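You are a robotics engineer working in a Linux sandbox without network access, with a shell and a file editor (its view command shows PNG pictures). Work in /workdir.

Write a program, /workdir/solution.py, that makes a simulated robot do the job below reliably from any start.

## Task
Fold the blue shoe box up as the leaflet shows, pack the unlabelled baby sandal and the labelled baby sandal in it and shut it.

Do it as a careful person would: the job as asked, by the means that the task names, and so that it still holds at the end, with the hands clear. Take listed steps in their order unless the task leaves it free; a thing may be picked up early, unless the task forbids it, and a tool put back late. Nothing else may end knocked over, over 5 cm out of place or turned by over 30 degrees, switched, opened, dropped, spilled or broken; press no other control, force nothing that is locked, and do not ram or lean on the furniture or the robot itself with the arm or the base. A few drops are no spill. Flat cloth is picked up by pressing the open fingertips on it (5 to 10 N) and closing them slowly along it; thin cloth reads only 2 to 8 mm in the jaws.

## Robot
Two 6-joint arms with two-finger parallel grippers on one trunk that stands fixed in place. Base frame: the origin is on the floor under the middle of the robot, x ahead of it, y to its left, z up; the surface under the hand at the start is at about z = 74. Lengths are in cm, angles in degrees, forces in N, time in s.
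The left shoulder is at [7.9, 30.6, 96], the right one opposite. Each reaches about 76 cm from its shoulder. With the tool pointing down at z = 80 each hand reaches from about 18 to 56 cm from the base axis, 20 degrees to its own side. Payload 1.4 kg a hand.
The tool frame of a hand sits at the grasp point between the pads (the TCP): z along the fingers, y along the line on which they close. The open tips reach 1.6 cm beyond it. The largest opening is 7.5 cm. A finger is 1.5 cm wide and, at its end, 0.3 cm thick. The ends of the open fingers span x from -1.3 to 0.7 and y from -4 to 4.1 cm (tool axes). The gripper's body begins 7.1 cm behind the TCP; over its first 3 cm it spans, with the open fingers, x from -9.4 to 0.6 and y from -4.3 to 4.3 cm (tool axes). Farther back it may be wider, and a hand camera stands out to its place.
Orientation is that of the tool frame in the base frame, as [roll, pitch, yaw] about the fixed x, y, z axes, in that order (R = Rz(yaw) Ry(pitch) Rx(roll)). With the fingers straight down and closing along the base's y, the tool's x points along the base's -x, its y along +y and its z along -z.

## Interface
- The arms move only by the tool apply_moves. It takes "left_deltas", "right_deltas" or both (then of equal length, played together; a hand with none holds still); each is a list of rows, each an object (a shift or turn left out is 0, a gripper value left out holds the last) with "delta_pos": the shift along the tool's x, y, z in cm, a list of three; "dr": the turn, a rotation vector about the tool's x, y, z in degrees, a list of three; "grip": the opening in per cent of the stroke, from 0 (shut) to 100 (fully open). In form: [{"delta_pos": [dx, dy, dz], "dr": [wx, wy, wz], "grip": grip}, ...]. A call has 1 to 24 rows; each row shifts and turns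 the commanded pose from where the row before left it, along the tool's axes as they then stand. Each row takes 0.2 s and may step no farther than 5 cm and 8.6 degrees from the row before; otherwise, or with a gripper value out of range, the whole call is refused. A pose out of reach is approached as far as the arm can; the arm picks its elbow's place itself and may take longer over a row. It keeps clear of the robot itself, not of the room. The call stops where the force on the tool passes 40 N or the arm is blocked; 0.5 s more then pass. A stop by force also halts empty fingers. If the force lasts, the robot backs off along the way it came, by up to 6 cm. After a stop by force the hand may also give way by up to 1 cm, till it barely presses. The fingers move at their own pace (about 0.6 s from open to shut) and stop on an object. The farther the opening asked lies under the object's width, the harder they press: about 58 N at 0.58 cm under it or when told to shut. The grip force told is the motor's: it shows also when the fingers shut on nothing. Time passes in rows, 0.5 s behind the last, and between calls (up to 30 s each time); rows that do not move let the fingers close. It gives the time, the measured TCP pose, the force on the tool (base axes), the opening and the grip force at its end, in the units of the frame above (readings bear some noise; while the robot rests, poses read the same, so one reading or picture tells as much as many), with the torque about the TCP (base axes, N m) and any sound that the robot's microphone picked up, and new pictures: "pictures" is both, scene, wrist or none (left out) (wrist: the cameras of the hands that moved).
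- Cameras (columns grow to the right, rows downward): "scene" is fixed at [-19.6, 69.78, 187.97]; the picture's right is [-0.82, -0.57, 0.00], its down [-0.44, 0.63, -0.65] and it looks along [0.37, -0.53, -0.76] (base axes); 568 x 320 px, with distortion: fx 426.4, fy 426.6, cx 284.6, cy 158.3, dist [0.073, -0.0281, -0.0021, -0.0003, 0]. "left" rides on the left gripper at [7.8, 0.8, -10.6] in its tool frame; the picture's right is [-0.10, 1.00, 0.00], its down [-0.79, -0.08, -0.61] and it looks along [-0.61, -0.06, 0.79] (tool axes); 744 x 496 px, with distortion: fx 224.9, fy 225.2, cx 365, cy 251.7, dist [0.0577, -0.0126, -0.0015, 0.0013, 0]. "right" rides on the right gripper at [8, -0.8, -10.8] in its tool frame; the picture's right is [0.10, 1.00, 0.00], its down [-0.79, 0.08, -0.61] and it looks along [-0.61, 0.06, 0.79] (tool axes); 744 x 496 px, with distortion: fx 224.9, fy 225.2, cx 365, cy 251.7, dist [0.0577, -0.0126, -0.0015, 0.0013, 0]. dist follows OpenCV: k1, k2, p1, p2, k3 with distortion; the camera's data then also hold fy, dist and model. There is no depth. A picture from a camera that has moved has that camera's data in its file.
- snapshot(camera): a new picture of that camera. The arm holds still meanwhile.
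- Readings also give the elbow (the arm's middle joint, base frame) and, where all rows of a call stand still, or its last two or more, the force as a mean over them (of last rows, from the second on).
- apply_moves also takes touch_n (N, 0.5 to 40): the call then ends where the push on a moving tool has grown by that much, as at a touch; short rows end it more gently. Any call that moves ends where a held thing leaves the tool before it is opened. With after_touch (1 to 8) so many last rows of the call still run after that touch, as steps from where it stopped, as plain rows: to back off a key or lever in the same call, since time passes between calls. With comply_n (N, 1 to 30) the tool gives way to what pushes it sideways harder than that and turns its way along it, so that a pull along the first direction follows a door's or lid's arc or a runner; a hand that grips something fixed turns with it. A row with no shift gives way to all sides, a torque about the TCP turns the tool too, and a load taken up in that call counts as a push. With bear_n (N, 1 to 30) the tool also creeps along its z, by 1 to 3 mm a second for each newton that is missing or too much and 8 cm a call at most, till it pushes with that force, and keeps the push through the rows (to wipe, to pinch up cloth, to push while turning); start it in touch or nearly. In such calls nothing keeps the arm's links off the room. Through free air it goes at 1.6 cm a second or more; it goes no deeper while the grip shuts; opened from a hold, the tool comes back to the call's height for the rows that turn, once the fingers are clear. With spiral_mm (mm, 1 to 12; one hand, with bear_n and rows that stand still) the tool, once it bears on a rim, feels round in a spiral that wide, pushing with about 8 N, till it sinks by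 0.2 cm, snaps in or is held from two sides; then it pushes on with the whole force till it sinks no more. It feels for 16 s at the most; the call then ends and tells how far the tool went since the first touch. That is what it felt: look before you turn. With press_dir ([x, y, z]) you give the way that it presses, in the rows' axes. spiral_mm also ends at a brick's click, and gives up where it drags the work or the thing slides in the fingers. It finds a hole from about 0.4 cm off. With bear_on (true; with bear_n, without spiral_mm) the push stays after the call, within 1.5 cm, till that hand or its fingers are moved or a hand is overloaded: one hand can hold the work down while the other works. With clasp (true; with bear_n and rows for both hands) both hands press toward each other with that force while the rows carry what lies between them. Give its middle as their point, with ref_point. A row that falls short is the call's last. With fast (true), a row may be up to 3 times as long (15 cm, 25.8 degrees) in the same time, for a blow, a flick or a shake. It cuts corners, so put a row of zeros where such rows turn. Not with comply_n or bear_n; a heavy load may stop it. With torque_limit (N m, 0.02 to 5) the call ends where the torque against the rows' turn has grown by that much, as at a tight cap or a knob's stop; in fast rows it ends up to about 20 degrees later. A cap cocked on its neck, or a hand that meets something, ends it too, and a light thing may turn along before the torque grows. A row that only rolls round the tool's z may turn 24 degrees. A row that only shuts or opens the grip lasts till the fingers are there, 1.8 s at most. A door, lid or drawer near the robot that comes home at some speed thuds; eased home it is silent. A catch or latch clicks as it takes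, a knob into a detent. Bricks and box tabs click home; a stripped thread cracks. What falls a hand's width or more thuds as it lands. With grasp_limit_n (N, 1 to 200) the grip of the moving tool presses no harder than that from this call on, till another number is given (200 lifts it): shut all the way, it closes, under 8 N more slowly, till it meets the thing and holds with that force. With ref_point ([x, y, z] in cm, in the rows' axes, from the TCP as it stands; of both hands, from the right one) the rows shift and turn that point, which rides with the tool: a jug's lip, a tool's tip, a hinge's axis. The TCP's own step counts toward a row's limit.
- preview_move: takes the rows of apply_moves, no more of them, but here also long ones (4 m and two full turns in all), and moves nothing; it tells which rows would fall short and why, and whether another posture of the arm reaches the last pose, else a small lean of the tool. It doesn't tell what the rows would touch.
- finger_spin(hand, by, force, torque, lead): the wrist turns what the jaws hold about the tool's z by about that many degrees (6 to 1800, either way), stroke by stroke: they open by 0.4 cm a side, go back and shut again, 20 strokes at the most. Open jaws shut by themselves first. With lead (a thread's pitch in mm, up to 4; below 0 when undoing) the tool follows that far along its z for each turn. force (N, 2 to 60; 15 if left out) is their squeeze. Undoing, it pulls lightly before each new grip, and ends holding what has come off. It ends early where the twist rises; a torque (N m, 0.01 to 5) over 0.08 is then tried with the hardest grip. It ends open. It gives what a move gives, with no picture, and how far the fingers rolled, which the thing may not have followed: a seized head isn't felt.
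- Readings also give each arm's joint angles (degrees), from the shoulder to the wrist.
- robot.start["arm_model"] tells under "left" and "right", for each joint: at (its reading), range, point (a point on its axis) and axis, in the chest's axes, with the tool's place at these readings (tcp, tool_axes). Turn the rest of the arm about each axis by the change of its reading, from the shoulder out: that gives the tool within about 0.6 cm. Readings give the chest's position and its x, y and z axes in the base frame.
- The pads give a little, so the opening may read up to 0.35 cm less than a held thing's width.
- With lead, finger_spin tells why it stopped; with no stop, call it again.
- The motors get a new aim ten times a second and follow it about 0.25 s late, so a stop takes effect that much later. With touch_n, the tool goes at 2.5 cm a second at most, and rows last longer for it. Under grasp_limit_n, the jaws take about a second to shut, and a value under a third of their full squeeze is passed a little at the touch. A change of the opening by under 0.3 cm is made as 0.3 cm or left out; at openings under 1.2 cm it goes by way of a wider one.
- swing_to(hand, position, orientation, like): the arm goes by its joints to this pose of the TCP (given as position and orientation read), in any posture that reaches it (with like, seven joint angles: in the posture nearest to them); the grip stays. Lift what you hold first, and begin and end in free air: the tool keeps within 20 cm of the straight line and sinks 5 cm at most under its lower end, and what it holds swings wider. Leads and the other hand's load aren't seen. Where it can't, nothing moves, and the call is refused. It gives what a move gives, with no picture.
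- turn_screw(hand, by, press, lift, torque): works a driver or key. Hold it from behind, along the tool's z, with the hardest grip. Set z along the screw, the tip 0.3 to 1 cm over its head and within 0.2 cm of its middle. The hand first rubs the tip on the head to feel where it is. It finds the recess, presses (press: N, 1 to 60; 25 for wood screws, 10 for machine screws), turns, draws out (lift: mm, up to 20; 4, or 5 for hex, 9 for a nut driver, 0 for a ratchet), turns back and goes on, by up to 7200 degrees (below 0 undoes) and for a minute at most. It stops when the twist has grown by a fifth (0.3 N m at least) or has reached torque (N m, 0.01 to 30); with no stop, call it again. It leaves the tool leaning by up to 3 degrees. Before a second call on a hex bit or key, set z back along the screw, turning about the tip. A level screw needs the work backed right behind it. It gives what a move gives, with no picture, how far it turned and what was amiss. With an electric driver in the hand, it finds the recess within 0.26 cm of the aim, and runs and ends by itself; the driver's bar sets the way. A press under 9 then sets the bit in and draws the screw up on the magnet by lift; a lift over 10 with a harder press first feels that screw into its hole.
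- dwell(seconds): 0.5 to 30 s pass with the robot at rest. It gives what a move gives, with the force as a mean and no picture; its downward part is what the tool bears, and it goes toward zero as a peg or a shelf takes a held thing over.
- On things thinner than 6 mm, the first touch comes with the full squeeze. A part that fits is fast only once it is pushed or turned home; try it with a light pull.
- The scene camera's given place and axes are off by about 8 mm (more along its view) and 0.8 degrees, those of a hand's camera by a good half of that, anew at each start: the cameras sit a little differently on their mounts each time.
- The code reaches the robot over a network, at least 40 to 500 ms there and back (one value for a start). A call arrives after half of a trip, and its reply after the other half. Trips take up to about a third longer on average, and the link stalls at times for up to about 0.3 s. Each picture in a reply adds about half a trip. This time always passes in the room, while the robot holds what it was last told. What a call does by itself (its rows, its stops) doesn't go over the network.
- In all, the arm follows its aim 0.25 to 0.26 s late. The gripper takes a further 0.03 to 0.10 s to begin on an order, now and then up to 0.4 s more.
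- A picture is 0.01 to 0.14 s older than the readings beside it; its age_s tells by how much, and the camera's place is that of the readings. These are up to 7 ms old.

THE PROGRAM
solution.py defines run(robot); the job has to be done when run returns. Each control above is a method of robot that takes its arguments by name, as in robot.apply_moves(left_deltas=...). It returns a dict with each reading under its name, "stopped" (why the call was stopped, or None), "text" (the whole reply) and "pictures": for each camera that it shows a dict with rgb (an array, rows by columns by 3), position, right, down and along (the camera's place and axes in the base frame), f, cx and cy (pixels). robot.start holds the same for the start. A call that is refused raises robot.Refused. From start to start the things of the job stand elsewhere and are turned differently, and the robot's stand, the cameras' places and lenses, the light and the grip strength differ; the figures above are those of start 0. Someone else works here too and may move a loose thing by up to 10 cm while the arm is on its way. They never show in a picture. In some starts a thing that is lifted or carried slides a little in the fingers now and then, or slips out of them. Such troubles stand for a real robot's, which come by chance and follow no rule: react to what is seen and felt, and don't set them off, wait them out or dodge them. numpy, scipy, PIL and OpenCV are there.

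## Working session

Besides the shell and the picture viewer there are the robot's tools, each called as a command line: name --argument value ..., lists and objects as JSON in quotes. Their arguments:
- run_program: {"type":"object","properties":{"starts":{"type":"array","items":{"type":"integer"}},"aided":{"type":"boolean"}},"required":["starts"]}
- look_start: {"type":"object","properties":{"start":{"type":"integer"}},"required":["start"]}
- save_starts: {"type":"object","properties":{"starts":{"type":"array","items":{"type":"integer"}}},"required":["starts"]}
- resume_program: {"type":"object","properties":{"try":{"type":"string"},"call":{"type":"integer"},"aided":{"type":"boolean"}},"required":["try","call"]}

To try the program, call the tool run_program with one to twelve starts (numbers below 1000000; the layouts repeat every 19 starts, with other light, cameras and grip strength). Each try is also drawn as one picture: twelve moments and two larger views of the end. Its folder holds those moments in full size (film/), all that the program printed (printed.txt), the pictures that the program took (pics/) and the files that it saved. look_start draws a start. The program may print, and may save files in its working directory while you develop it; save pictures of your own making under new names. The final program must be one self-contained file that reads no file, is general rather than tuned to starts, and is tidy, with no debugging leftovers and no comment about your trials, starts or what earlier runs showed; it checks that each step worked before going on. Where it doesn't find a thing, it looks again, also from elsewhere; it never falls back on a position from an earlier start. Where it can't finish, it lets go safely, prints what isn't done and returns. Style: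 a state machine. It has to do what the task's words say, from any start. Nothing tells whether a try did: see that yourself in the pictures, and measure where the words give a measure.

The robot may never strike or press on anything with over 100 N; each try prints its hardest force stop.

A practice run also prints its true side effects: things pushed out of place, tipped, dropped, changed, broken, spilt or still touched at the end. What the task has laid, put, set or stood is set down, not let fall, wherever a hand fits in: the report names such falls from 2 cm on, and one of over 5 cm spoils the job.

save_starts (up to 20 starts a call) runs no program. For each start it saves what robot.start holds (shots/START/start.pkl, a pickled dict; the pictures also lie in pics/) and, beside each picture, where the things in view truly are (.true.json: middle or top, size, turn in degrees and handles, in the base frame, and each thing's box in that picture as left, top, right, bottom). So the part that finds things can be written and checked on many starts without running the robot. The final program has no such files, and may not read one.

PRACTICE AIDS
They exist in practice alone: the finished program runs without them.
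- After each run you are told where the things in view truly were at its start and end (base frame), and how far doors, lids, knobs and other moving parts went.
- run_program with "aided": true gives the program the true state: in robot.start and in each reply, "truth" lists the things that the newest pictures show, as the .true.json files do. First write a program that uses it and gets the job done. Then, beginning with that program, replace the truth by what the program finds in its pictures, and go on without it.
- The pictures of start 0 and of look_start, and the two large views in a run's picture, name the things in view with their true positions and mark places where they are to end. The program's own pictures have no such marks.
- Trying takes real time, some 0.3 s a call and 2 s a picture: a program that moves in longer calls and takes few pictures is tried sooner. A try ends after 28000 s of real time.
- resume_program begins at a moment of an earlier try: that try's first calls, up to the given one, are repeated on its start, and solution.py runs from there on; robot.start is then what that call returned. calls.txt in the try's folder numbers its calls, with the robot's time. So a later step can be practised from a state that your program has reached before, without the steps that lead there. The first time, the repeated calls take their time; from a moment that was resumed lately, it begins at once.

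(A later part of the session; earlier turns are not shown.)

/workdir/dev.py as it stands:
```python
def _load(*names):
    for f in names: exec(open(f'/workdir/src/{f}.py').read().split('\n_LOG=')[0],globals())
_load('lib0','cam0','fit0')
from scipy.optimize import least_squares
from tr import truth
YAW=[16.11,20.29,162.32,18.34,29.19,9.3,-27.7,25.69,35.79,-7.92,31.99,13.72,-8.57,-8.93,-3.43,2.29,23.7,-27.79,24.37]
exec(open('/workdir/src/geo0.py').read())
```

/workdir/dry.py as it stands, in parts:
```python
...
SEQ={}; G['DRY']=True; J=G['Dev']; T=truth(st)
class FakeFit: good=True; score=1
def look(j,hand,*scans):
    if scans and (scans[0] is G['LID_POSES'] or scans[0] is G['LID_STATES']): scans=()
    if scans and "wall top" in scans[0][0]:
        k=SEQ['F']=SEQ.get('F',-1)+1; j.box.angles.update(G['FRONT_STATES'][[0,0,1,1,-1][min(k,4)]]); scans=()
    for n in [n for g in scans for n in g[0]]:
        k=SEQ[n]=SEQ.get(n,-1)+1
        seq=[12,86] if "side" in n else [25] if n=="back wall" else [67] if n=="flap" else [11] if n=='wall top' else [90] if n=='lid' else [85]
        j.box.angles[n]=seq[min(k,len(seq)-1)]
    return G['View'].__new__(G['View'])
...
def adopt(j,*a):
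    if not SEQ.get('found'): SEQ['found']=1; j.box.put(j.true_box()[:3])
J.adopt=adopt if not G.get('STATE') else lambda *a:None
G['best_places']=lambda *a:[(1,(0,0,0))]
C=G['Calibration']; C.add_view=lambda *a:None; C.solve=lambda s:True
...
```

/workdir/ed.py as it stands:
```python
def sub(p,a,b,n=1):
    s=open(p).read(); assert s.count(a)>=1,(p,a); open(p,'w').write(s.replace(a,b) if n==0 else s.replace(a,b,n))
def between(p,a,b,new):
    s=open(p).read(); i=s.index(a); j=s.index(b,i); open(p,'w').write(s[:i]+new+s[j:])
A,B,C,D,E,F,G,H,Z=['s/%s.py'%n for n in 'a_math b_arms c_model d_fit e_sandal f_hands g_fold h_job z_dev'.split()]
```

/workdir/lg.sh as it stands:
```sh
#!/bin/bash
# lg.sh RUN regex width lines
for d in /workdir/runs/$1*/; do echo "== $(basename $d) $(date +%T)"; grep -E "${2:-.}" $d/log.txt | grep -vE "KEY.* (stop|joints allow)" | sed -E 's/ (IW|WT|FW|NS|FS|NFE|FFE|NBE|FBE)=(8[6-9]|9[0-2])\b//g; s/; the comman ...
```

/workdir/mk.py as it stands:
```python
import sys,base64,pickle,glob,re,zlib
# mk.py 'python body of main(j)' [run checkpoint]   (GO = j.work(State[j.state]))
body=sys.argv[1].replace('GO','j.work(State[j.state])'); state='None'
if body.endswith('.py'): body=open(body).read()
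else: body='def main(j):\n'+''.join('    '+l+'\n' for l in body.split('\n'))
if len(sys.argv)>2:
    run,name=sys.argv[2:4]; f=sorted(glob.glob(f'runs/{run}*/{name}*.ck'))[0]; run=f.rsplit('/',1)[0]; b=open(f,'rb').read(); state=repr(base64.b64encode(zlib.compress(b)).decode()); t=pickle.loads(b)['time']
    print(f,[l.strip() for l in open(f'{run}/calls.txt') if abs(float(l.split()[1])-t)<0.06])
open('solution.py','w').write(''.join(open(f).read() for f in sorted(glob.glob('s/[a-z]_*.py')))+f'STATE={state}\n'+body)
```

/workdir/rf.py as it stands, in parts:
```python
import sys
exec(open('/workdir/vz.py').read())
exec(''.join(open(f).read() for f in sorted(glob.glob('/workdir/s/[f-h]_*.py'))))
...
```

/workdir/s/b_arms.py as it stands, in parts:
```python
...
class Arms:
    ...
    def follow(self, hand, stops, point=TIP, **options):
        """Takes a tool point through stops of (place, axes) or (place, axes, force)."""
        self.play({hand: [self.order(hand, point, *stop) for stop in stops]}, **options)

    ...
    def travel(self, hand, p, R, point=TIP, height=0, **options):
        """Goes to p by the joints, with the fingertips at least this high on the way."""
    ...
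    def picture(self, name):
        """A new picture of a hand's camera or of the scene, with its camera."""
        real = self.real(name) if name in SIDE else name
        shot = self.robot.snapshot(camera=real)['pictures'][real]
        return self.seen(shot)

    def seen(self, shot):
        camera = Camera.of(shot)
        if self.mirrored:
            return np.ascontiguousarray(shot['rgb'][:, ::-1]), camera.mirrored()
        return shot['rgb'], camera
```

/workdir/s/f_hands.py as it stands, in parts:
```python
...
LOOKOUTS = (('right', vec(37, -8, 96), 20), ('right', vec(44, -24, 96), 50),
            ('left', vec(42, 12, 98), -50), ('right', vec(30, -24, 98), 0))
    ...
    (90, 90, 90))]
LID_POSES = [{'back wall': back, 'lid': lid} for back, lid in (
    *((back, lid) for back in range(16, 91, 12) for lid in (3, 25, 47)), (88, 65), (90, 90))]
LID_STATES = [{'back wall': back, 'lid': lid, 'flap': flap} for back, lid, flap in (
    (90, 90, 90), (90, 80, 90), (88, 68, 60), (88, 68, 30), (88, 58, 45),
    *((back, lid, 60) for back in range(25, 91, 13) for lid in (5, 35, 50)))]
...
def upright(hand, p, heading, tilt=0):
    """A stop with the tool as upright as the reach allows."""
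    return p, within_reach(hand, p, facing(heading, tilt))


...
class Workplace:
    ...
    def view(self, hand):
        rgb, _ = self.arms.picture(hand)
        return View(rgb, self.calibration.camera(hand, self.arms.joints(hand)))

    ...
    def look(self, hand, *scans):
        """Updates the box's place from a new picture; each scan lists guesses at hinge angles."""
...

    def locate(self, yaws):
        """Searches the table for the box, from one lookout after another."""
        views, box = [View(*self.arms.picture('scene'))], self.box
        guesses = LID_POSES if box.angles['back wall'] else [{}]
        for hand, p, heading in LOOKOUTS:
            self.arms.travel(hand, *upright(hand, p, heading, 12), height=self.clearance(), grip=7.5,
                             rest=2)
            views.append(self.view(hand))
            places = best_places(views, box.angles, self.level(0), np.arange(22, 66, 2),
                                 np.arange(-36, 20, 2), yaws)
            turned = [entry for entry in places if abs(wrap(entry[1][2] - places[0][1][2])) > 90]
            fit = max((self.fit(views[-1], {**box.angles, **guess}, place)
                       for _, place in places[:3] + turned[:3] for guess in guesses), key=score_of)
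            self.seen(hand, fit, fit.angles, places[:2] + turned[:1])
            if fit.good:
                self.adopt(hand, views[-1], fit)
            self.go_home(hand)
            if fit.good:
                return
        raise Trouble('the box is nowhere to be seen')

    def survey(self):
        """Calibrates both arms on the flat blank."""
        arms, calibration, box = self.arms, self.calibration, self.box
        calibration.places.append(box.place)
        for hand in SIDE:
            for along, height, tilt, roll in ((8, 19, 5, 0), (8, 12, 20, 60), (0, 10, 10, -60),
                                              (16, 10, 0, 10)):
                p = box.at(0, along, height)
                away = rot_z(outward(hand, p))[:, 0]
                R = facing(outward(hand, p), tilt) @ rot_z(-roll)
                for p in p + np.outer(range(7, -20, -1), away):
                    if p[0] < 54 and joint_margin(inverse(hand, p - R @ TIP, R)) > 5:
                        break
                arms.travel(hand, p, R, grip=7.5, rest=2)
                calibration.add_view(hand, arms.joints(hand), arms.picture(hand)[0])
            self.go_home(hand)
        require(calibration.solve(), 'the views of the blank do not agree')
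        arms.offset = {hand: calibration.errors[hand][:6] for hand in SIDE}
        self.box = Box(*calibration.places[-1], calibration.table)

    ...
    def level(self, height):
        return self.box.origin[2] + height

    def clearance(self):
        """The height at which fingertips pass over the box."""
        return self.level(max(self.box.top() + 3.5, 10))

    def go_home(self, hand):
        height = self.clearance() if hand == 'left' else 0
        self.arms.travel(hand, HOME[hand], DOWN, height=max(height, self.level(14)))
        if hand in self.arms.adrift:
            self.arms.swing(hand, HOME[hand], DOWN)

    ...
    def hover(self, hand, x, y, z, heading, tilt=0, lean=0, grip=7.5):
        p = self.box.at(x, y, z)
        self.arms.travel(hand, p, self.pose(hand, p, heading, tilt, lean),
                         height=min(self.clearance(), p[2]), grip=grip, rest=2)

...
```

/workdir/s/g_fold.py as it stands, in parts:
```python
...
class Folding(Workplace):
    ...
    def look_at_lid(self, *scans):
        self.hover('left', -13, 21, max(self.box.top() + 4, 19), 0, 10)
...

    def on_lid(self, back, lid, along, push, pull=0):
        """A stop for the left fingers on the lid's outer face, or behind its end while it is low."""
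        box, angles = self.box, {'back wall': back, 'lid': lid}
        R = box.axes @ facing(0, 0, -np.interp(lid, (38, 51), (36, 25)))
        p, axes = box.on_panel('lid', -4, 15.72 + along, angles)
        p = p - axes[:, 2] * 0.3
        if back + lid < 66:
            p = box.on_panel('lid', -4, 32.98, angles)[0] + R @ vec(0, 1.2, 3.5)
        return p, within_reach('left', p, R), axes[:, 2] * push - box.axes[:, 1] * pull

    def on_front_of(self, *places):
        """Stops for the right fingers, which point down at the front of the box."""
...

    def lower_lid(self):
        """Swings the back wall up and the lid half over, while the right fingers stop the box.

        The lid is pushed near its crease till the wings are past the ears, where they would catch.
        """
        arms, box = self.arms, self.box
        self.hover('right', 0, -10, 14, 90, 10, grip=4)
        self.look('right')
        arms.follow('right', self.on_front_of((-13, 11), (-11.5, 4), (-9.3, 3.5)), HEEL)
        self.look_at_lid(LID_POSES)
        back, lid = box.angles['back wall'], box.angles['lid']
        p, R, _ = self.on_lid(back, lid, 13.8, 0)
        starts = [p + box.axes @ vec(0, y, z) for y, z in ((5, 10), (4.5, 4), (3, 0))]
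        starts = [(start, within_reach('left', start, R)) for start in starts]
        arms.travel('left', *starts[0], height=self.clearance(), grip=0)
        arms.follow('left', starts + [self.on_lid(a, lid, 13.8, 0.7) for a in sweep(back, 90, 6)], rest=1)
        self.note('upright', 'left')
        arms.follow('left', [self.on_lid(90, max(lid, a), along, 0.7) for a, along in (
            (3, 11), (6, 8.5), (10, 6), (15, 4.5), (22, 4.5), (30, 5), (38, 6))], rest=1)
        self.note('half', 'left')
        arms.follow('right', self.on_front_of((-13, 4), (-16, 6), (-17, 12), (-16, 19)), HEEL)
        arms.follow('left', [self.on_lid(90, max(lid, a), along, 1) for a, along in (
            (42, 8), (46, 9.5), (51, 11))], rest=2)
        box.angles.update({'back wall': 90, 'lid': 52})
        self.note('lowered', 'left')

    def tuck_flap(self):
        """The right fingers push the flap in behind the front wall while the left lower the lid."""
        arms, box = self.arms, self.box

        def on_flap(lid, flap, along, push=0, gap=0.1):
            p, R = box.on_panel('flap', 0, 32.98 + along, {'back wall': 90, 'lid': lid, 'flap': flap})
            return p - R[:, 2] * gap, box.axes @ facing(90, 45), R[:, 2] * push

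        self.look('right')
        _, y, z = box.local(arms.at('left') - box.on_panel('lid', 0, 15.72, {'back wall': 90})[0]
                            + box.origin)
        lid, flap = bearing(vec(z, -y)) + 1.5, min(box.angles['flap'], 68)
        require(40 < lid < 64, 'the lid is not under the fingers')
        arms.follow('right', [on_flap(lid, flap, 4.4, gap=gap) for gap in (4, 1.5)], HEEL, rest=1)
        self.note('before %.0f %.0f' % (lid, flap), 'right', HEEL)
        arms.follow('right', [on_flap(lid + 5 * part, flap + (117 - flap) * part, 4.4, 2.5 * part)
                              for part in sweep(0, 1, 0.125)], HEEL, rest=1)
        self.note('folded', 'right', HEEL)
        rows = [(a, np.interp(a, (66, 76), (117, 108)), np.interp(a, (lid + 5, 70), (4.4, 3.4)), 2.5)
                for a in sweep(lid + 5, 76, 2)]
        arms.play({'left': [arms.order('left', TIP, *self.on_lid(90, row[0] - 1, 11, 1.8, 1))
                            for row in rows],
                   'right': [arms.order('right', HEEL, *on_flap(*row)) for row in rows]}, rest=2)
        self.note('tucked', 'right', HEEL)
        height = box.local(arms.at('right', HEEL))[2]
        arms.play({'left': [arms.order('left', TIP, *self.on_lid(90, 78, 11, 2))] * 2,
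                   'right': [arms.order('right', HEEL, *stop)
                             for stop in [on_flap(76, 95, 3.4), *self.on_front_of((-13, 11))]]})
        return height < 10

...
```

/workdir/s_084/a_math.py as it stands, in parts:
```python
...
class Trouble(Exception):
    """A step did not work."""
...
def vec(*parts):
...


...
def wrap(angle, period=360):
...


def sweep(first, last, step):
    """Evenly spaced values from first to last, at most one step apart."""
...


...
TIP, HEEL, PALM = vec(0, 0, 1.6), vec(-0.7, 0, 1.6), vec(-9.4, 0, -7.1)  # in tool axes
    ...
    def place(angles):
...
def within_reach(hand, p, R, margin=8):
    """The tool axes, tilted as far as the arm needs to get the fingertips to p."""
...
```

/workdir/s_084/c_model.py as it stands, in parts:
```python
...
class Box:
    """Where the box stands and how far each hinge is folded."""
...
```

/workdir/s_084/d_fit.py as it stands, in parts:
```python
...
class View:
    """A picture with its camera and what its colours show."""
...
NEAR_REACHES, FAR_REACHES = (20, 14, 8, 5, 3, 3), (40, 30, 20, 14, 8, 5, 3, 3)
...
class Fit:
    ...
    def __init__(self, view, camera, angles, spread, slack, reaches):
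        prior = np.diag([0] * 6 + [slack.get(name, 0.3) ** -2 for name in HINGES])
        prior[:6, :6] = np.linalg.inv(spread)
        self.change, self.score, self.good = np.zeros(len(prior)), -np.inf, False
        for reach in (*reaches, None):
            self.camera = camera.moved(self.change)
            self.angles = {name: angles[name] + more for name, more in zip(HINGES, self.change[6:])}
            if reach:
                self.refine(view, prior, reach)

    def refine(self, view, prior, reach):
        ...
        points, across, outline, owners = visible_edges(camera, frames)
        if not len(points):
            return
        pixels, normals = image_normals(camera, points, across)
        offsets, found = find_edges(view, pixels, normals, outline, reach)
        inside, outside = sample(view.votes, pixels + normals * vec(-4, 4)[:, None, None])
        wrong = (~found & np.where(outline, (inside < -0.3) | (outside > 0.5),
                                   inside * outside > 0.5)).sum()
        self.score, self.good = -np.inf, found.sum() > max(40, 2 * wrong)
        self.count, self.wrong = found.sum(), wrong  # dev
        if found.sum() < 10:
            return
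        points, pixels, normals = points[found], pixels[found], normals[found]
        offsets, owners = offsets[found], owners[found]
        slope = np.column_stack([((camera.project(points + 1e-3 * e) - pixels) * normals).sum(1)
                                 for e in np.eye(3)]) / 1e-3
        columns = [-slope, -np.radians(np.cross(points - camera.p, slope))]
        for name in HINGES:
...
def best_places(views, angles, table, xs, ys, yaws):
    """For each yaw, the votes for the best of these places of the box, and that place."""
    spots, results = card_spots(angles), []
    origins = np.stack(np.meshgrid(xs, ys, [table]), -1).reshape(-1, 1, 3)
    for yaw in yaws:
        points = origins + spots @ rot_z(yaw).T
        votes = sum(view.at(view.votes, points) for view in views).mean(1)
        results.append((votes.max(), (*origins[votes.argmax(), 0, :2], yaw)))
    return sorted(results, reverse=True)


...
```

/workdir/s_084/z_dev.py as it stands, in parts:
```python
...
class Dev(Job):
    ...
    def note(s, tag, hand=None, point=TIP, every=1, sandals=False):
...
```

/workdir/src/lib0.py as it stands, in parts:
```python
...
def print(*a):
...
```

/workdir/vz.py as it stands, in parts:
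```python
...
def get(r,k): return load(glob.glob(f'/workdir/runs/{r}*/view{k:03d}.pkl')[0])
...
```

```bash
cd /workdir && grep -hE "^look.*[0-9]\.[0-9]{2}\(" runs/07[0-9]*/log.txt runs/08[0-5]*/log.txt | awk '{print $5}' | tr '\n' ' '; cat > e086.py <<'EOF'
from ed import *
sub(G,"-np.interp(lid, (38, 51), (36, 25))","-np.interp(lid, (22, 38), (36, 25))")
sub(G,"(3, 11), (6, 8.5), (10, 6), (15, 4.5), (22, 4.5), (30, 5), (38, 6))], rest=1)","(3, 11), (6, 8.5), (10, 6), (15, 5), (22, 5), (28, 7), (33, 9), (38, 11))], rest=1)")
sub(G,"""        arms.follow('left', [self.on_lid(90, max(lid, a), along, 1) for a, along in (
            (42, 8), (46, 9.5), (51, 11))], rest=2)
""","""        arms.follow('left', [self.on_lid(90, max(lid, a), 11, 1) for a in (42, 46, 51)], rest=2)
""")
between(F,"    def locate(","    def survey(",'''    def locate(self, yaws):
        """Searches the table for the box, from one lookout after another."""
        views, box = [View(*self.arms.picture('scene'))], self.box
        shapes = [{**box.angles, **lid} for lid in (LID_POSES if box.angles['back wall'] else [{}])]
        for hand, p, heading in LOOKOUTS:
            self.arms.travel(hand, *upright(hand, p, heading, 12), height=self.clearance(), grip=7.5,
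                             rest=2)
            views.append(self.view(hand))
            fits = []
            for angles in shapes:
                places = best_places(views, angles, self.level(0), np.arange(22, 66, 2),
                                     np.arange(-36, 20, 2), yaws)
                turned = [place for place in places if abs(wrap(place[2] - places[0][2])) > 90]
                fits += [self.fit(views[-1], angles, place) for place in places[:3] + turned[:3]]
            fit = max(fits, key=score_of)
            self.seen(hand, fit, fit.angles, None)
            if fit.sure:
                self.adopt(hand, views[-1], fit)
            self.go_home(hand)
            if fit.sure:
                return
        raise Trouble('the box is nowhere to be seen')

''')
sub(D,'''    """For each yaw, the votes for the best of these places of the box, and that place."""''','''    """For each yaw the best of these places of the box, in the order of their votes."""''')
sub(D,"    return sorted(results, reverse=True)","    return [place for _, place in sorted(results, reverse=True)]")
sub(D,"        self.change, self.score, self.good = np.zeros(len(prior)), -np.inf, False\n","        self.change, self.score = np.zeros(len(prior)), -np.inf\n        self.good = self.sure = False\n")
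sub(D,"        self.score, self.good = -np.inf, found.sum() > max(40, 2 * wrong)\n","        self.score = -np.inf\n        self.good, self.sure = (found.sum() > max(40, times * wrong) for times in (2, 3.5))\n")
between(F,"LID_POSES = ","LID_STATES",'''LID_POSES = [{'back wall': back, 'lid': lid} for back, lid in (
    (16, 2), (24, 2), (32, 4), (26, 16), (40, 25), (55, 30), (50, 47), (70, 47), (88, 45), (88, 65),
    (90, 90))]
''')
s=open('dry.py').read()
s=s.replace("class FakeFit: good=True; score=1","class FakeFit: good=sure=True; score=1").replace("lambda *a:[(1,(0,0,0))]","lambda *a:[(0,0,0)]")
open('dry.py','w').write(s)
EOF
python3 e086.py; grep -n CHECKPOINT runs/086_start7/log.txt | tail -3; python3 mk.py 'j.limit=3; GO' 086_start7 shut16 && python3 dry.py 7 | grep -v card | tail -5; cat vz.py | head -40
```

```text
306/42 275/23 157/1 283/0 263/5 231/4 234/1 233/1 218/0 235/1 380/51 266/3 264/3 262/3 311/23 232/4 275/2 274/0 319/13 219/0 348/26 352/74 266/3 200/274 394/64 329/60 348/14 359/56 211/2 373/31 424/19 307/3 383/21 306/27 187/0 421/42 410/47 300/0 297/26 129/54 132:CHECKPOINT shut16 876.1 
141:CHECKPOINT shut17 908.6 lost
147:CHECKPOINT shut18 940.0 lost
runs/086_start7/shut16.ck ['363 876.1 s apply_moves']
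The sandals are packed and the box is shut.
dry ok 19 calls 45 s
import pickle,glob,cv2,numpy as np,sys,os
exec(''.join(open(f).read() for f in sorted(glob.glob('/workdir/s/[a-e]_*.py'))))
np.set_printoptions(precision=1,suppress=True,linewidth=170)
def short(k): return ''.join(w[0] for w in k.split()).upper() if k not in ('far wing', 'flap') else {'far wing': 'FWi', 'flap': 'FL'}[k]
def fang(A): return ' '.join('%s=%.0f' % (short(k), v) for k, v in A.items() if abs(v) > 1.9)
def load(f):
    d=pickle.load(open(f,'rb')); d['camera']=Camera(**d['cam']); d['f']=f
    if d['box']:
        b=Box(0,0,0,74); b.__dict__.update(d['box']); b.angles={**dict.fromkeys(HINGES,0.),**b.angles}; d['B']=b
    return d
def draw(rgb,cam,angles,col=(255,255,0)):
    im=np.ascontiguousarray(rgb).copy()
    for n,(p,R) in panel_frames(angles).items():
        X=PANELS[n].rim@R.T+p; X=X[(X-cam.p)@cam.R[:,2]>2]
        for u in cam.project(X): cv2.circle(im,(int(round(u[0])),int(round(u[1]))),0,col,-1)
    return im
def montage(T,n=3,name='v/a.png'):
    T=list(T)
    while len(T)%n: T.append(T[0]*0)
    cv2.imwrite('/workdir/'+name,np.vstack([np.hstack(T[i:i+n]) for i in range(0,len(T),n)])[...,::-1])
def look(v,box,angles,slack,reaches=(20,14,8,5,3,3)):
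    before=v.camera.within(box.origin,box.axes); swing = np.r_[np.radians(np.cross(UP, before.p)), UP] * 4
    spread = np.diag(vec(1.5, 1.5, 0.3, 0.5, 0.5, 0.1) ** 2) + np.outer(swing, swing)
    return Fit(v,before,angles,spread,{**{n:3 for n in HINGES if angles[n]},**slack},reaches)
def get(r,k): return load(glob.glob(f'/workdir/runs/{r}*/view{k:03d}.pkl')[0])
def drawfit(v,cam,angles):
    im=np.ascontiguousarray(v.rgb).copy(); P,X,o,_=visible_edges(cam,panel_frames(angles)); u,n=image_normals(cam,P,X); off,fd=find_edges(v,u,n,o,3)
    for a,b,c in zip(u,o,fd): cv2.circle(im,(int(round(a[0])),int(round(a[1]))),1,((0,255,0) if b else (0,255,255)) if c else ((255,0,0) if b else (255,0,255)),-1)
    return im
```

```bash
cd /workdir && cat > t21.py <<'EOF'
import time
exec(open('/workdir/vz.py').read())
src=open('/workdir/s/f_hands.py').read(); exec(src[src.index('LID_POSES = '):src.index('LID_STATES')])
for run,k in (('086_start5',60),('086_start4',61),('086_start9',55),('085_start5',65),('085_start1',61),('085_start3',65)):
    d=get(run,k); v=View(d['rgb'],d['camera']); B=d['B']; fits=[]; t=time.time()
    for lid in LID_POSES:
        A={**B.angles,**lid}
        for pl in best_places([v],A,B.origin[2],np.arange(22,66,2),np.arange(-36,20,2),B.yaw+np.arange(-42,43,6))[:3]:
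            b=Box(*pl,B.origin[2]); f=look(v,b,A,{'back wall':5,'lid':5},FAR_REACHES); fits.append((f.score,f,pl))
    fits.sort(key=lambda x:-x[0])
    s,f,pl=fits[0]; print(run,k,'%.0f'%s,f.count,f.wrong,f.sure,np.array(pl),'BW %.0f L %.0f'%(f.angles['back wall'],f.angles['lid']),'true',d['true'],d['angles']['back wall'],d['angles']['lid'],'%.1fs'%(time.time()-t))
EOF
python3 t21.py
```

```text
086_start5 60 -68 176 156 False [ 44.    2.  -24.1] BW 92 L 31 true [ 37.1 -15.7 -18.    0. ] 32.1 7.9 5.1s
086_start4 61 26 262 136 False [ 46.    6.  -30.3] BW 77 L 78 true [ 34.1 -18.3 -22.    0. ] 26.9 3.6 4.2s
086_start9 55 21 289 155 False [ 46.    6.  -23.9] BW 67 L 80 true [ 35.8 -17.3 -18.    0. ] 31.0 4.0 4.7s
085_start5 65 -19 285 168 False [ 48.    8.  -28.2] BW 70 L 82 true [ 37.6 -14.7 -18.    0. ] 25.1 20.6 4.3s
085_start1 61 279 411 33 True [ 44.  -14.  -21.4] BW 94 L 90 true [ 42.2 -13.1 -21.    0. ] 90.2 91.8 4.6s
085_start3 65 226 319 42 True [ 40.  -10.  -30.3] BW 19 L 4 true [ 39.5  -9.4 -30.    0. ] 24.9 -1.7 4.1s
```

resume_program --try "086_start7" --call 363 --aided true

```text
start 7: the program ran to its end; ended at 1023 s after 66 calls; force stops 0; side effects: none; picture: runs/087_start7/film.png
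truly, at the start (base frame, cm): blue shoe box middle [38.4, -13.8, 74.1], turned 26.0 degrees; unlabelled baby sandal middle [38.9, 36.6, 76.6], turned -106.0 degrees; blue shoe box inside top [38.3, -13.6, 74.2], turned 26.0 degrees; labelled baby sandal middle [43.3, -47.5, 76.6], turned -130.0 degrees; folded child t-shirt middle [40.1, 60.8, 79.1], turned -90.0 degrees; folded child t-shirt middle [40.3, 61.5, 77.1], turned -89.0 degrees; folded child t-shirt middle [39.1, 60.9, 75.0], turned -91.0 degrees; blue shoe box lid flap middle [22.9, 18.5, 74.1], turned to 0.0 degrees (shut 90.0, open 0.0); blue shoe box left front ear middle [32.7, -29.5, 74.1], turned to -0.0 degrees (shut 90.0, open 0.0); blue shoe box right lid wing middle [37.4, 13.2, 74.1], turned to 0.0 degrees (shut 90.0, open 0.0); blue shoe box lid middle [27.8, 8.2, 74.1], turned to -0.0 degrees (shut 90.0, open 0.0); blue shoe box inner wall middle [46.9, -31.4, 74.1], turned to -0.0 degrees (shut 90.0, open 0.0); blue shoe box left side middle [27.6, -19.0, 74.1], turned to -0.0 degrees (shut 90.0, open 0.0); blue shoe box wall top middle [45.3, -28.2, 74.1], turned to -0.0 degrees (shut 90.0, open 0.0); blue shoe box front wall middle [43.8, -25.0, 74.1], turned to -0.0 degrees (shut 90.0, open 0.0); blue shoe box left lid wing middle [17.9, 3.8, 74.1], turned to -0.0 degrees (shut 90.0, open 0.0)
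truly, at the end (base frame, cm): blue shoe box wall top middle [35.9, -29.6, 80.8], turned to 83.5 degrees (shut 90.0, open 0.0); blue shoe box front wall middle [35.8, -29.9, 77.5], turned to 89.6 degrees (shut 90.0, open 0.0); blue shoe box inner wall middle [35.9, -29.3, 77.6], turned to 95.9 degrees (shut 90.0, open 0.0); blue shoe box lid middle [36.3, -20.4, 80.5], turned to 92.4 degrees (shut 90.0, open 0.0); blue shoe box left lid wing middle [28.0, -20.3, 77.8], turned to 88.5 degrees (shut 90.0, open 0.0); blue shoe box left side middle [27.7, -20.4, 77.5], turned to 89.6 degrees (shut 90.0, open 0.0); blue shoe box right lid wing middle [44.6, -21.1, 77.8], turned to 88.5 degrees (shut 90.0, open 0.0); folded child t-shirt middle [40.1, 60.8, 79.1], turned -90.0 degrees; blue shoe box right side middle [44.9, -21.3, 77.5], turned to 89.6 degrees (shut 90.0, open 0.0); folded child t-shirt middle [40.3, 61.5, 77.1], turned -89.0 degrees; folded child t-shirt middle [39.1, 60.9, 75.0], turned -91.0 degrees; blue shoe box left back ear middle [31.1, -11.9, 77.5], turned to 92.1 degrees (shut 90.0, open 0.0); blue shoe box back wall middle [36.8, -11.8, 77.5], turned to 89.7 degrees (shut 90.0, open 0.0)
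truly, parts that move: blue shoe box lid flap turns from 90 (shut) to 0 (open) degrees: 0 at the start, -4.7 to 116.2 on the way, 87.7 at the end; blue shoe box left front ear turns from 90 (shut) to 0 (open) degrees: -0 at the start, -12.1 to 145.8 on the way, 89.6 at the end; blue shoe box right lid wing turns from 90 (shut) to 0 (open) degrees: 0 at the start, 0 to 144.9 on the way, 88.5 at the end; blue shoe box lid turns from 90 (shut) to 0 (open) degrees: -0 at the start, -6.3 to 92.6 on the way, 92.4 at the end; blue shoe box inner wall turns from 90 (shut) to 0 (open) degrees: -0 at the start, -0.1 to 124.3 on the way, 95.9 at the end; blue shoe box left side turns from 90 (shut) to 0 (open) degrees: -0 at the start, -0 to 142.3 on the way, 89.6 at the end; blue shoe box wall top turns from 90 (shut) to 0 (open) degrees: -0 at the start, -0 to 88 on the way, 83.5 at the end; blue shoe box front wall turns from 90 (shut) to 0 (open) degrees: -0 at the start, -0.5 to 92.7 on the way, 89.6 at the end
shutting the lid: the lid is not under the fingers
shutting the lid: the lid is not under the fingers
The sandals are packed and the box is shut.
```

```bash
cd /workdir && ./lg.sh 087 . 170 40
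```

```text
== 087_start7 13:05:27
CHECKPOINT shut17 876.1 
look 1 r 878.1 149/24 e0.9   | dA FWi=4 L=-6 IW=-5 WT=6 NBE=6 FBE=4 box (39.5 -9.8 -28.8) err (-1.6 -1.9 -0.8)
look 2 l 883.2 392/23 e0.7  BW=29 | dA FWi=4 IW=-5 WT=6 NBE=6 FBE=4 box (39.7 -9.1 -30.6) err (-1.4 -1.2 -2.6)
## upright 890.4 l (-4.2 9.5 20.3) lag (0.1 -0.3 0.4) w 0.0 (41.0 -8.1 -28.0 0.0) FL=66 FWi=86 L=5 IW=95 WT=84 NW=87 BW=29
## half 892.9 l (-4.0 3.5 14.8) lag (-0.1 -1.2 0.7) w 0.0 (40.9 -8.0 -26.0 12.0) FL=65 FWi=86 L=29 IW=95 WT=84 NW=87 BW=90
## lowered 896.4 l (-4.0 0.9 13.9) lag (0 -0.4 -0.2) w 0.0 (39.1 -11.7 -22.0 0.0) FL=65 FWi=86 L=27 IW=95 WT=84 NW=87 BW=90
look 3 r 896.4 198/87 e0.9   | dA FL=5 FWi=4 L=25 IW=-5 WT=6 box (37.5 -13.0 -24.6) err (-1.6 -1.3 -2.6)
## TROUBLE SHUT: the lid is not under the fingers 896.4 (39.1 -11.7 -22.0 0.0) FL=65 FWi=86 L=27 IW=95 WT=84 NW=87 BW=90
   at require:23 < tuck_flap:1458 < shut:1852 < work:1895
CHECKPOINT shut18 908.5 lost
look 4 r 912.4 232/32 e0.6  | dA FL=6 IW=-5 WT=6 BW=-6 box (36.8 -15.1 -20.4) err (-1.5 -1.4 -2.4)
look 5 r 924.6 139/27 e0.9   | dA FL=5 FWi=4 IW=-5 WT=6 NBE=6 BW=-6 FBE=4 box (36.3 -15.4 -18.2) err (-2.0 -1.7 -0.2)
look 6 l 929.9 379/21 e0.7  BW=31 L=9 | dA FL=5 FWi=4 IW=-5 WT=6 NBE=6 FBE=4 box (36.8 -14.7 -20.4) err (-1.5 -1.0 -2.4)
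## upright 937.0 l (-4.1 7.2 20.7) lag (0.0 -0.2 -0.2) w 0.0 (38.2 -13.7 -18.0 0.0) FL=65 FWi=86 L=17 IW=95 WT=84 NW=87 BW=83
## half 939.5 l (-4.0 3.1 15.5) lag (0 -0.8 0.0) w 0.0 (38.1 -14.1 -16.0 6.0) FL=64 FWi=86 L=28 IW=96 WT=84 NW=86 BW=90
## lowered 943.0 l (-3.9 0.9 14.4) lag (-0.2 -0.4 -0.7) w 0.0 (37.5 -16.5 -13.0 0.0) FL=64 FWi=86 L=33 IW=96 WT=84 NW=86 BW=90
look 7 r 943.0 143/51 e0.4   | dA FL=6 FWi=4 L=19 IW=-6 WT=6 box (35.6 -17.8 -15.9) err (-1.9 -1.3 -2.9)
## TROUBLE SHUT: the lid is not under the fingers 943.0 (37.5 -16.5 -13.0 0.0) FL=64 FWi=86 L=33 IW=96 WT=84 NW=86 BW=90
   at require:23 < tuck_flap:1458 < shut:1852 < work:1895
CHECKPOINT shut19 956.3 lost
look 8 r 960.0 225/23 e0.8  | dA IW=-6 WT=6 BW=-5 box (35.3 -19.8 -11.7) err (-1.5 -1.2 -2.7)
look 9 r 972.3 126/21 e0.8   | dA FL=4 FWi=4 IW=-6 WT=6 NBE=6 BW=-5 FBE=4 box (34.7 -20.2 -9.4) err (-2.1 -1.6 -0.4)
look 10 l 978.1 422/51 e0.7  BW=32 L=12 | dA FL=4 FWi=4 IW=-6 WT=6 NBE=6 FBE=4 box (35.3 -19.5 -11.5) err (-1.5 -0.9 -2.5)
## upright 985.0 l (-4.0 6.4 20.6) lag (0.0 -0.1 -0.2) w 0.0 (36.8 -18.6 -9.0 0.0) FL=66 FWi=86 L=21 IW=96 WT=84 NW=86 BW=84
## half 987.5 l (-4.1 2.9 15.5) lag (0.1 -0.6 0) w 0.0 (36.7 -19.2 -6.0 2.0) FL=64 FWi=86 L=30 IW=96 WT=84 NW=86 BW=90
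## lowered 991.0 l (-4.0 0.7 14.3) lag (-0.1 -0.1 -0.7) w 0.0 (36.5 -20.0 -4.0 0.0) FL=64 FWi=86 L=41 IW=96 WT=84 NW=86 BW=90
look 11 r 991.0 121/53 e0.7   | dA FL=5 FWi=4 L=11 IW=-6 WT=6 box (34.5 -21.2 -6.8) err (-2.0 -1.2 -2.8)
## before 41 68 992.8 r (0.1 -7.1 19.7) lag (-0.1 0.2 0.0) w 3.99 (36.5 -20.1 -4.0 0.0) FL=64 FWi=86 L=41 IW=96 WT=84 NW=86 BW=90
## folded 995.6 r (-0.1 -4.3 14.8) lag (-0.1 0.2 -0.1) w 3.99 (36.5 -20.1 -4.0 0.0) FL=113 FWi=86 L=48 IW=96 WT=84 NW=86 BW=86
## tucked 999.9 r (0 -7.3 7.8) lag (-0.2 0.6 0.1) w 3.99 (36.2 -20.7 -1.0 0.0) FL=114 FWi=88 L=74 IW=96 WT=84 NW=88 BW=87
## pressed 1009.1 l (-3.7 -1.7 6.9) lag (-0.7 1.0 -2.0) w 0.0 (36.3 -20.8 -3.0 0.0) FL=88 FWi=88 L=93 IW=96 WT=84 NW=88 BW=90
look 12 l 1016.2 424/8 e0.8  BW=91 L=90 FL=50 | dA FL=-37 IW=-6 WT=6 box (34.6 -21.8 -5.4) err (-1.7 -0.9 -2.4)
END 1022.8 66 calls 2 troubles FL=88 FWi=88 L=92 IW=96 WT=84 NW=88 BW=90
```

```bash
cd /workdir && cat > e087.py <<'EOF'
from ed import *
between(G,"    def lower_lid(","    def tuck_flap(",'''    def lower_lid(self):
        """Swings the back wall up and the lid half over, while the right fingers stop the box.

        The left fingers slide toward the lid's crease as they push, which keeps the box down.
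        """
        arms, box = self.arms, self.box
        self.hover('right', 0, -10, 14, 90, 10, grip=4)
        self.look('right')
        arms.follow('right', self.on_front_of((-13, 11), (-11.5, 4), (-9.3, 3.5)), HEEL)
        self.look_at_lid(LID_POSES)
        back, lid = box.angles['back wall'], box.angles['lid']

        def over(first, last):
            return [self.on_lid(90, a, np.interp(a, (lid, lid + 30), (14, 11)), 1)
                    for a in sweep(first, last, 6)]

        p, R, _ = self.on_lid(back, lid, 14, 0)
        starts = [p + box.axes @ vec(0, y, z) for y, z in ((5, 10), (4.5, 4), (3, 0))]
        starts = [(start, within_reach('left', start, R)) for start in starts]
        arms.travel('left', *starts[0], height=self.clearance(), grip=0)
        arms.follow('left', starts + [self.on_lid(a, lid, 14, 0.7) for a in sweep(back, 90, 6)]
                    + over(lid, max(lid, 38)), rest=1)
        self.note('half', 'left')
        arms.follow('right', self.on_front_of((-13, 4), (-16, 6), (-17, 12), (-16, 19)), HEEL)
        arms.follow('left', over(max(lid, 38), 51), rest=2)
        box.angles.update({'back wall': 90, 'lid': 52})
        self.note('lowered', 'left')

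''')
sub(G,"-np.interp(lid, (22, 38), (36, 25))","-np.interp(back + lid, (66, 90), (36, 25))")
EOF
python3 e087.py; python3 mk.py 'j.limit=3; GO' 086_start7 shut16 && python3 dry.py 7 | grep -v card | tail -5
```

```text
runs/086_start7/shut16.ck ['363 876.1 s apply_moves']
The sandals are packed and the box is shut.
dry ok 19 calls 45 s
```

resume_program --try "086_start7" --call 363 --aided true

```text
start 7: the program ran to its end; ended at 926 s after 22 calls; force stops 0; side effects: none; picture: runs/088_start7/film.png
truly, at the start (base frame, cm): blue shoe box middle [38.4, -13.8, 74.1], turned 26.0 degrees; unlabelled baby sandal middle [38.9, 36.6, 76.6], turned -106.0 degrees; blue shoe box inside top [38.3, -13.6, 74.2], turned 26.0 degrees; labelled baby sandal middle [43.3, -47.5, 76.6], turned -130.0 degrees; folded child t-shirt middle [40.1, 60.8, 79.1], turned -90.0 degrees; folded child t-shirt middle [40.3, 61.5, 77.1], turned -89.0 degrees; folded child t-shirt middle [39.1, 60.9, 75.0], turned -91.0 degrees; blue shoe box lid flap middle [22.9, 18.5, 74.1], turned to 0.0 degrees (shut 90.0, open 0.0); blue shoe box left front ear middle [32.7, -29.5, 74.1], turned to -0.0 degrees (shut 90.0, open 0.0); blue shoe box right lid wing middle [37.4, 13.2, 74.1], turned to 0.0 degrees (shut 90.0, open 0.0); blue shoe box lid middle [27.8, 8.2, 74.1], turned to -0.0 degrees (shut 90.0, open 0.0); blue shoe box inner wall middle [46.9, -31.4, 74.1], turned to -0.0 degrees (shut 90.0, open 0.0); blue shoe box left side middle [27.6, -19.0, 74.1], turned to -0.0 degrees (shut 90.0, open 0.0); blue shoe box wall top middle [45.3, -28.2, 74.1], turned to -0.0 degrees (shut 90.0, open 0.0); blue shoe box front wall middle [43.8, -25.0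, 74.1], turned to -0.0 degrees (shut 90.0, open 0.0); blue shoe box left lid wing middle [17.9, 3.8, 74.1], turned to -0.0 degrees (shut 90.0, open 0.0)
truly, at the end (base frame, cm): blue shoe box wall top middle [36.8, -16.6, 80.8], turned to 84.3 degrees (shut 90.0, open 0.0); folded child t-shirt middle [40.1, 60.8, 79.1], turned -90.0 degrees; blue shoe box front wall middle [36.7, -16.9, 77.5], turned to 89.6 degrees (shut 90.0, open 0.0); blue shoe box inner wall middle [36.9, -16.3, 77.5], turned to 95.1 degrees (shut 90.0, open 0.0); folded child t-shirt middle [40.3, 61.5, 77.1], turned -89.0 degrees; folded child t-shirt middle [39.1, 60.9, 75.0], turned -91.0 degrees; blue shoe box lid middle [40.7, -8.1, 80.5], turned to 93.3 degrees (shut 90.0, open 0.0); blue shoe box right side middle [48.3, -12.3, 77.5], turned to 89.6 degrees (shut 90.0, open 0.0); blue shoe box right lid wing middle [48.1, -11.9, 77.8], turned to 88.5 degrees (shut 90.0, open 0.0); blue shoe box left lid wing middle [33.1, -4.9, 77.8], turned to 88.5 degrees (shut 90.0, open 0.0); blue shoe box left side middle [32.7, -5.0, 77.5], turned to 89.6 degrees (shut 90.0, open 0.0); blue shoe box back wall middle [44.4, -0.4, 77.5], turned to 88.8 degrees (shut 90.0, open 0.0)
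truly, parts that move: blue shoe box lid flap turns from 90 (shut) to 0 (open) degrees: 0 at the start, 0 to 111.6 on the way, 86.7 at the end; blue shoe box left front ear turns from 90 (shut) to 0 (open) degrees: -0 at the start, -0 to -0 on the way, -0 at the end; blue shoe box right lid wing turns from 90 (shut) to 0 (open) degrees: 0 at the start, 0 to 88.5 on the way, 88.5 at the end; blue shoe box lid turns from 90 (shut) to 0 (open) degrees: -0 at the start, -1.4 to 93.3 on the way, 93.3 at the end; blue shoe box inner wall turns from 90 (shut) to 0 (open) degrees: -0 at the start, -0 to 95.1 on the way, 95.1 at the end; blue shoe box left side turns from 90 (shut) to 0 (open) degrees: -0 at the start, -0 to 89.6 on the way, 89.6 at the end; blue shoe box wall top turns from 90 (shut) to 0 (open) degrees: -0 at the start, -0 to 84.5 on the way, 84.3 at the end; blue shoe box front wall turns from 90 (shut) to 0 (open) degrees: -0 at the start, -0 to 89.6 on the way, 89.6 at the end
The sandals are packed and the box is shut.
```

```bash
cd /workdir && ./lg.sh 088 . 170 40
```

```text
== 088_start7 13:08:35
CHECKPOINT shut17 876.1 
look 1 r 878.1 152/25 e0.9   | dA FWi=4 L=-6 IW=-5 WT=6 NBE=6 FBE=4 box (39.4 -9.8 -29.0) err (-1.7 -1.9 -1.0)
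look 2 l 883.2 391/25 e0.7  BW=28 | dA FWi=4 IW=-5 WT=6 NBE=6 FBE=4 box (39.8 -9.1 -30.5) err (-1.3 -1.2 -2.5)
## half 892.8 l (-3.9 2.5 15.8) lag (-0.1 -0.3 -0.3) w 0.0 (40.8 -8.4 -26.0 0.0) FL=66 FWi=86 L=33 IW=95 WT=84 NW=87 BW=90
## lowered 896.6 l (-3.9 0.7 14.0) lag (-0.1 -0.2 -0.3) w 0.0 (40.8 -8.5 -26.0 0.0) FL=66 FWi=87 L=46 IW=95 WT=84 NW=87 BW=90
look 3 r 896.6 210/48 e0.8   | dA FL=4 L=6 IW=-5 WT=6 box (39.3 -9.9 -27.9) err (-1.5 -1.4 -1.9)
## before 46 68 898.4 r (0.0 -7.9 18.5) lag (0 -0.1 -0.2) w 3.99 (40.7 -8.5 -26.0 0.0) FL=66 FWi=87 L=46 IW=95 WT=84 NW=87 BW=90
## folded 901.3 r (0.1 -4.9 13.9) lag (0.1 0.3 -0.1) w 3.99 (40.8 -8.5 -26.0 0.0) FL=110 FWi=87 L=54 IW=95 WT=84 NW=87 BW=85
## tucked 905.2 r (0.1 -7.1 7.9) lag (0.3 0.7 0.5) w 3.99 (40.6 -8.5 -25.0 0.0) FL=112 FWi=88 L=76 IW=95 WT=84 NW=88 BW=88
## pressed 914.3 l (-4.0 -1.7 6.6) lag (-0.4 0.4 -1.0) w 0.0 (40.5 -8.7 -25.0 0.0) FL=87 FWi=88 L=93 IW=95 WT=84 NW=88 BW=89
look 4 l 921.2 423/6 e0.8  BW=90 L=91 FL=60 | dA FL=-27 IW=-5 WT=6 box (39.3 -9.8 -27.8) err (-1.2 -1.1 -2.8)
END 925.9 22 calls 0 troubles FL=87 FWi=88 L=93 IW=95 WT=84 NW=88 BW=89
```

```bash
cd /workdir && rm -rf s_088 && cp -r s s_088 && python3 mk.py 'j.limit=3; GO' && for s in 10 12; do python3 dry.py $s | grep -vE "card|set down|joint [0-9]" | tail -4; done; tail -3 solution.py; ls runs | tail -3
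```

```text
The sandals are packed and the box is shut.
dry ok 322 calls 829 s
The sandals are packed and the box is shut.
dry ok 322 calls 829 s
STATE=None
def main(j):
    j.limit=3; j.work(State[j.state])
086_start9
087_start7
088_start7
```

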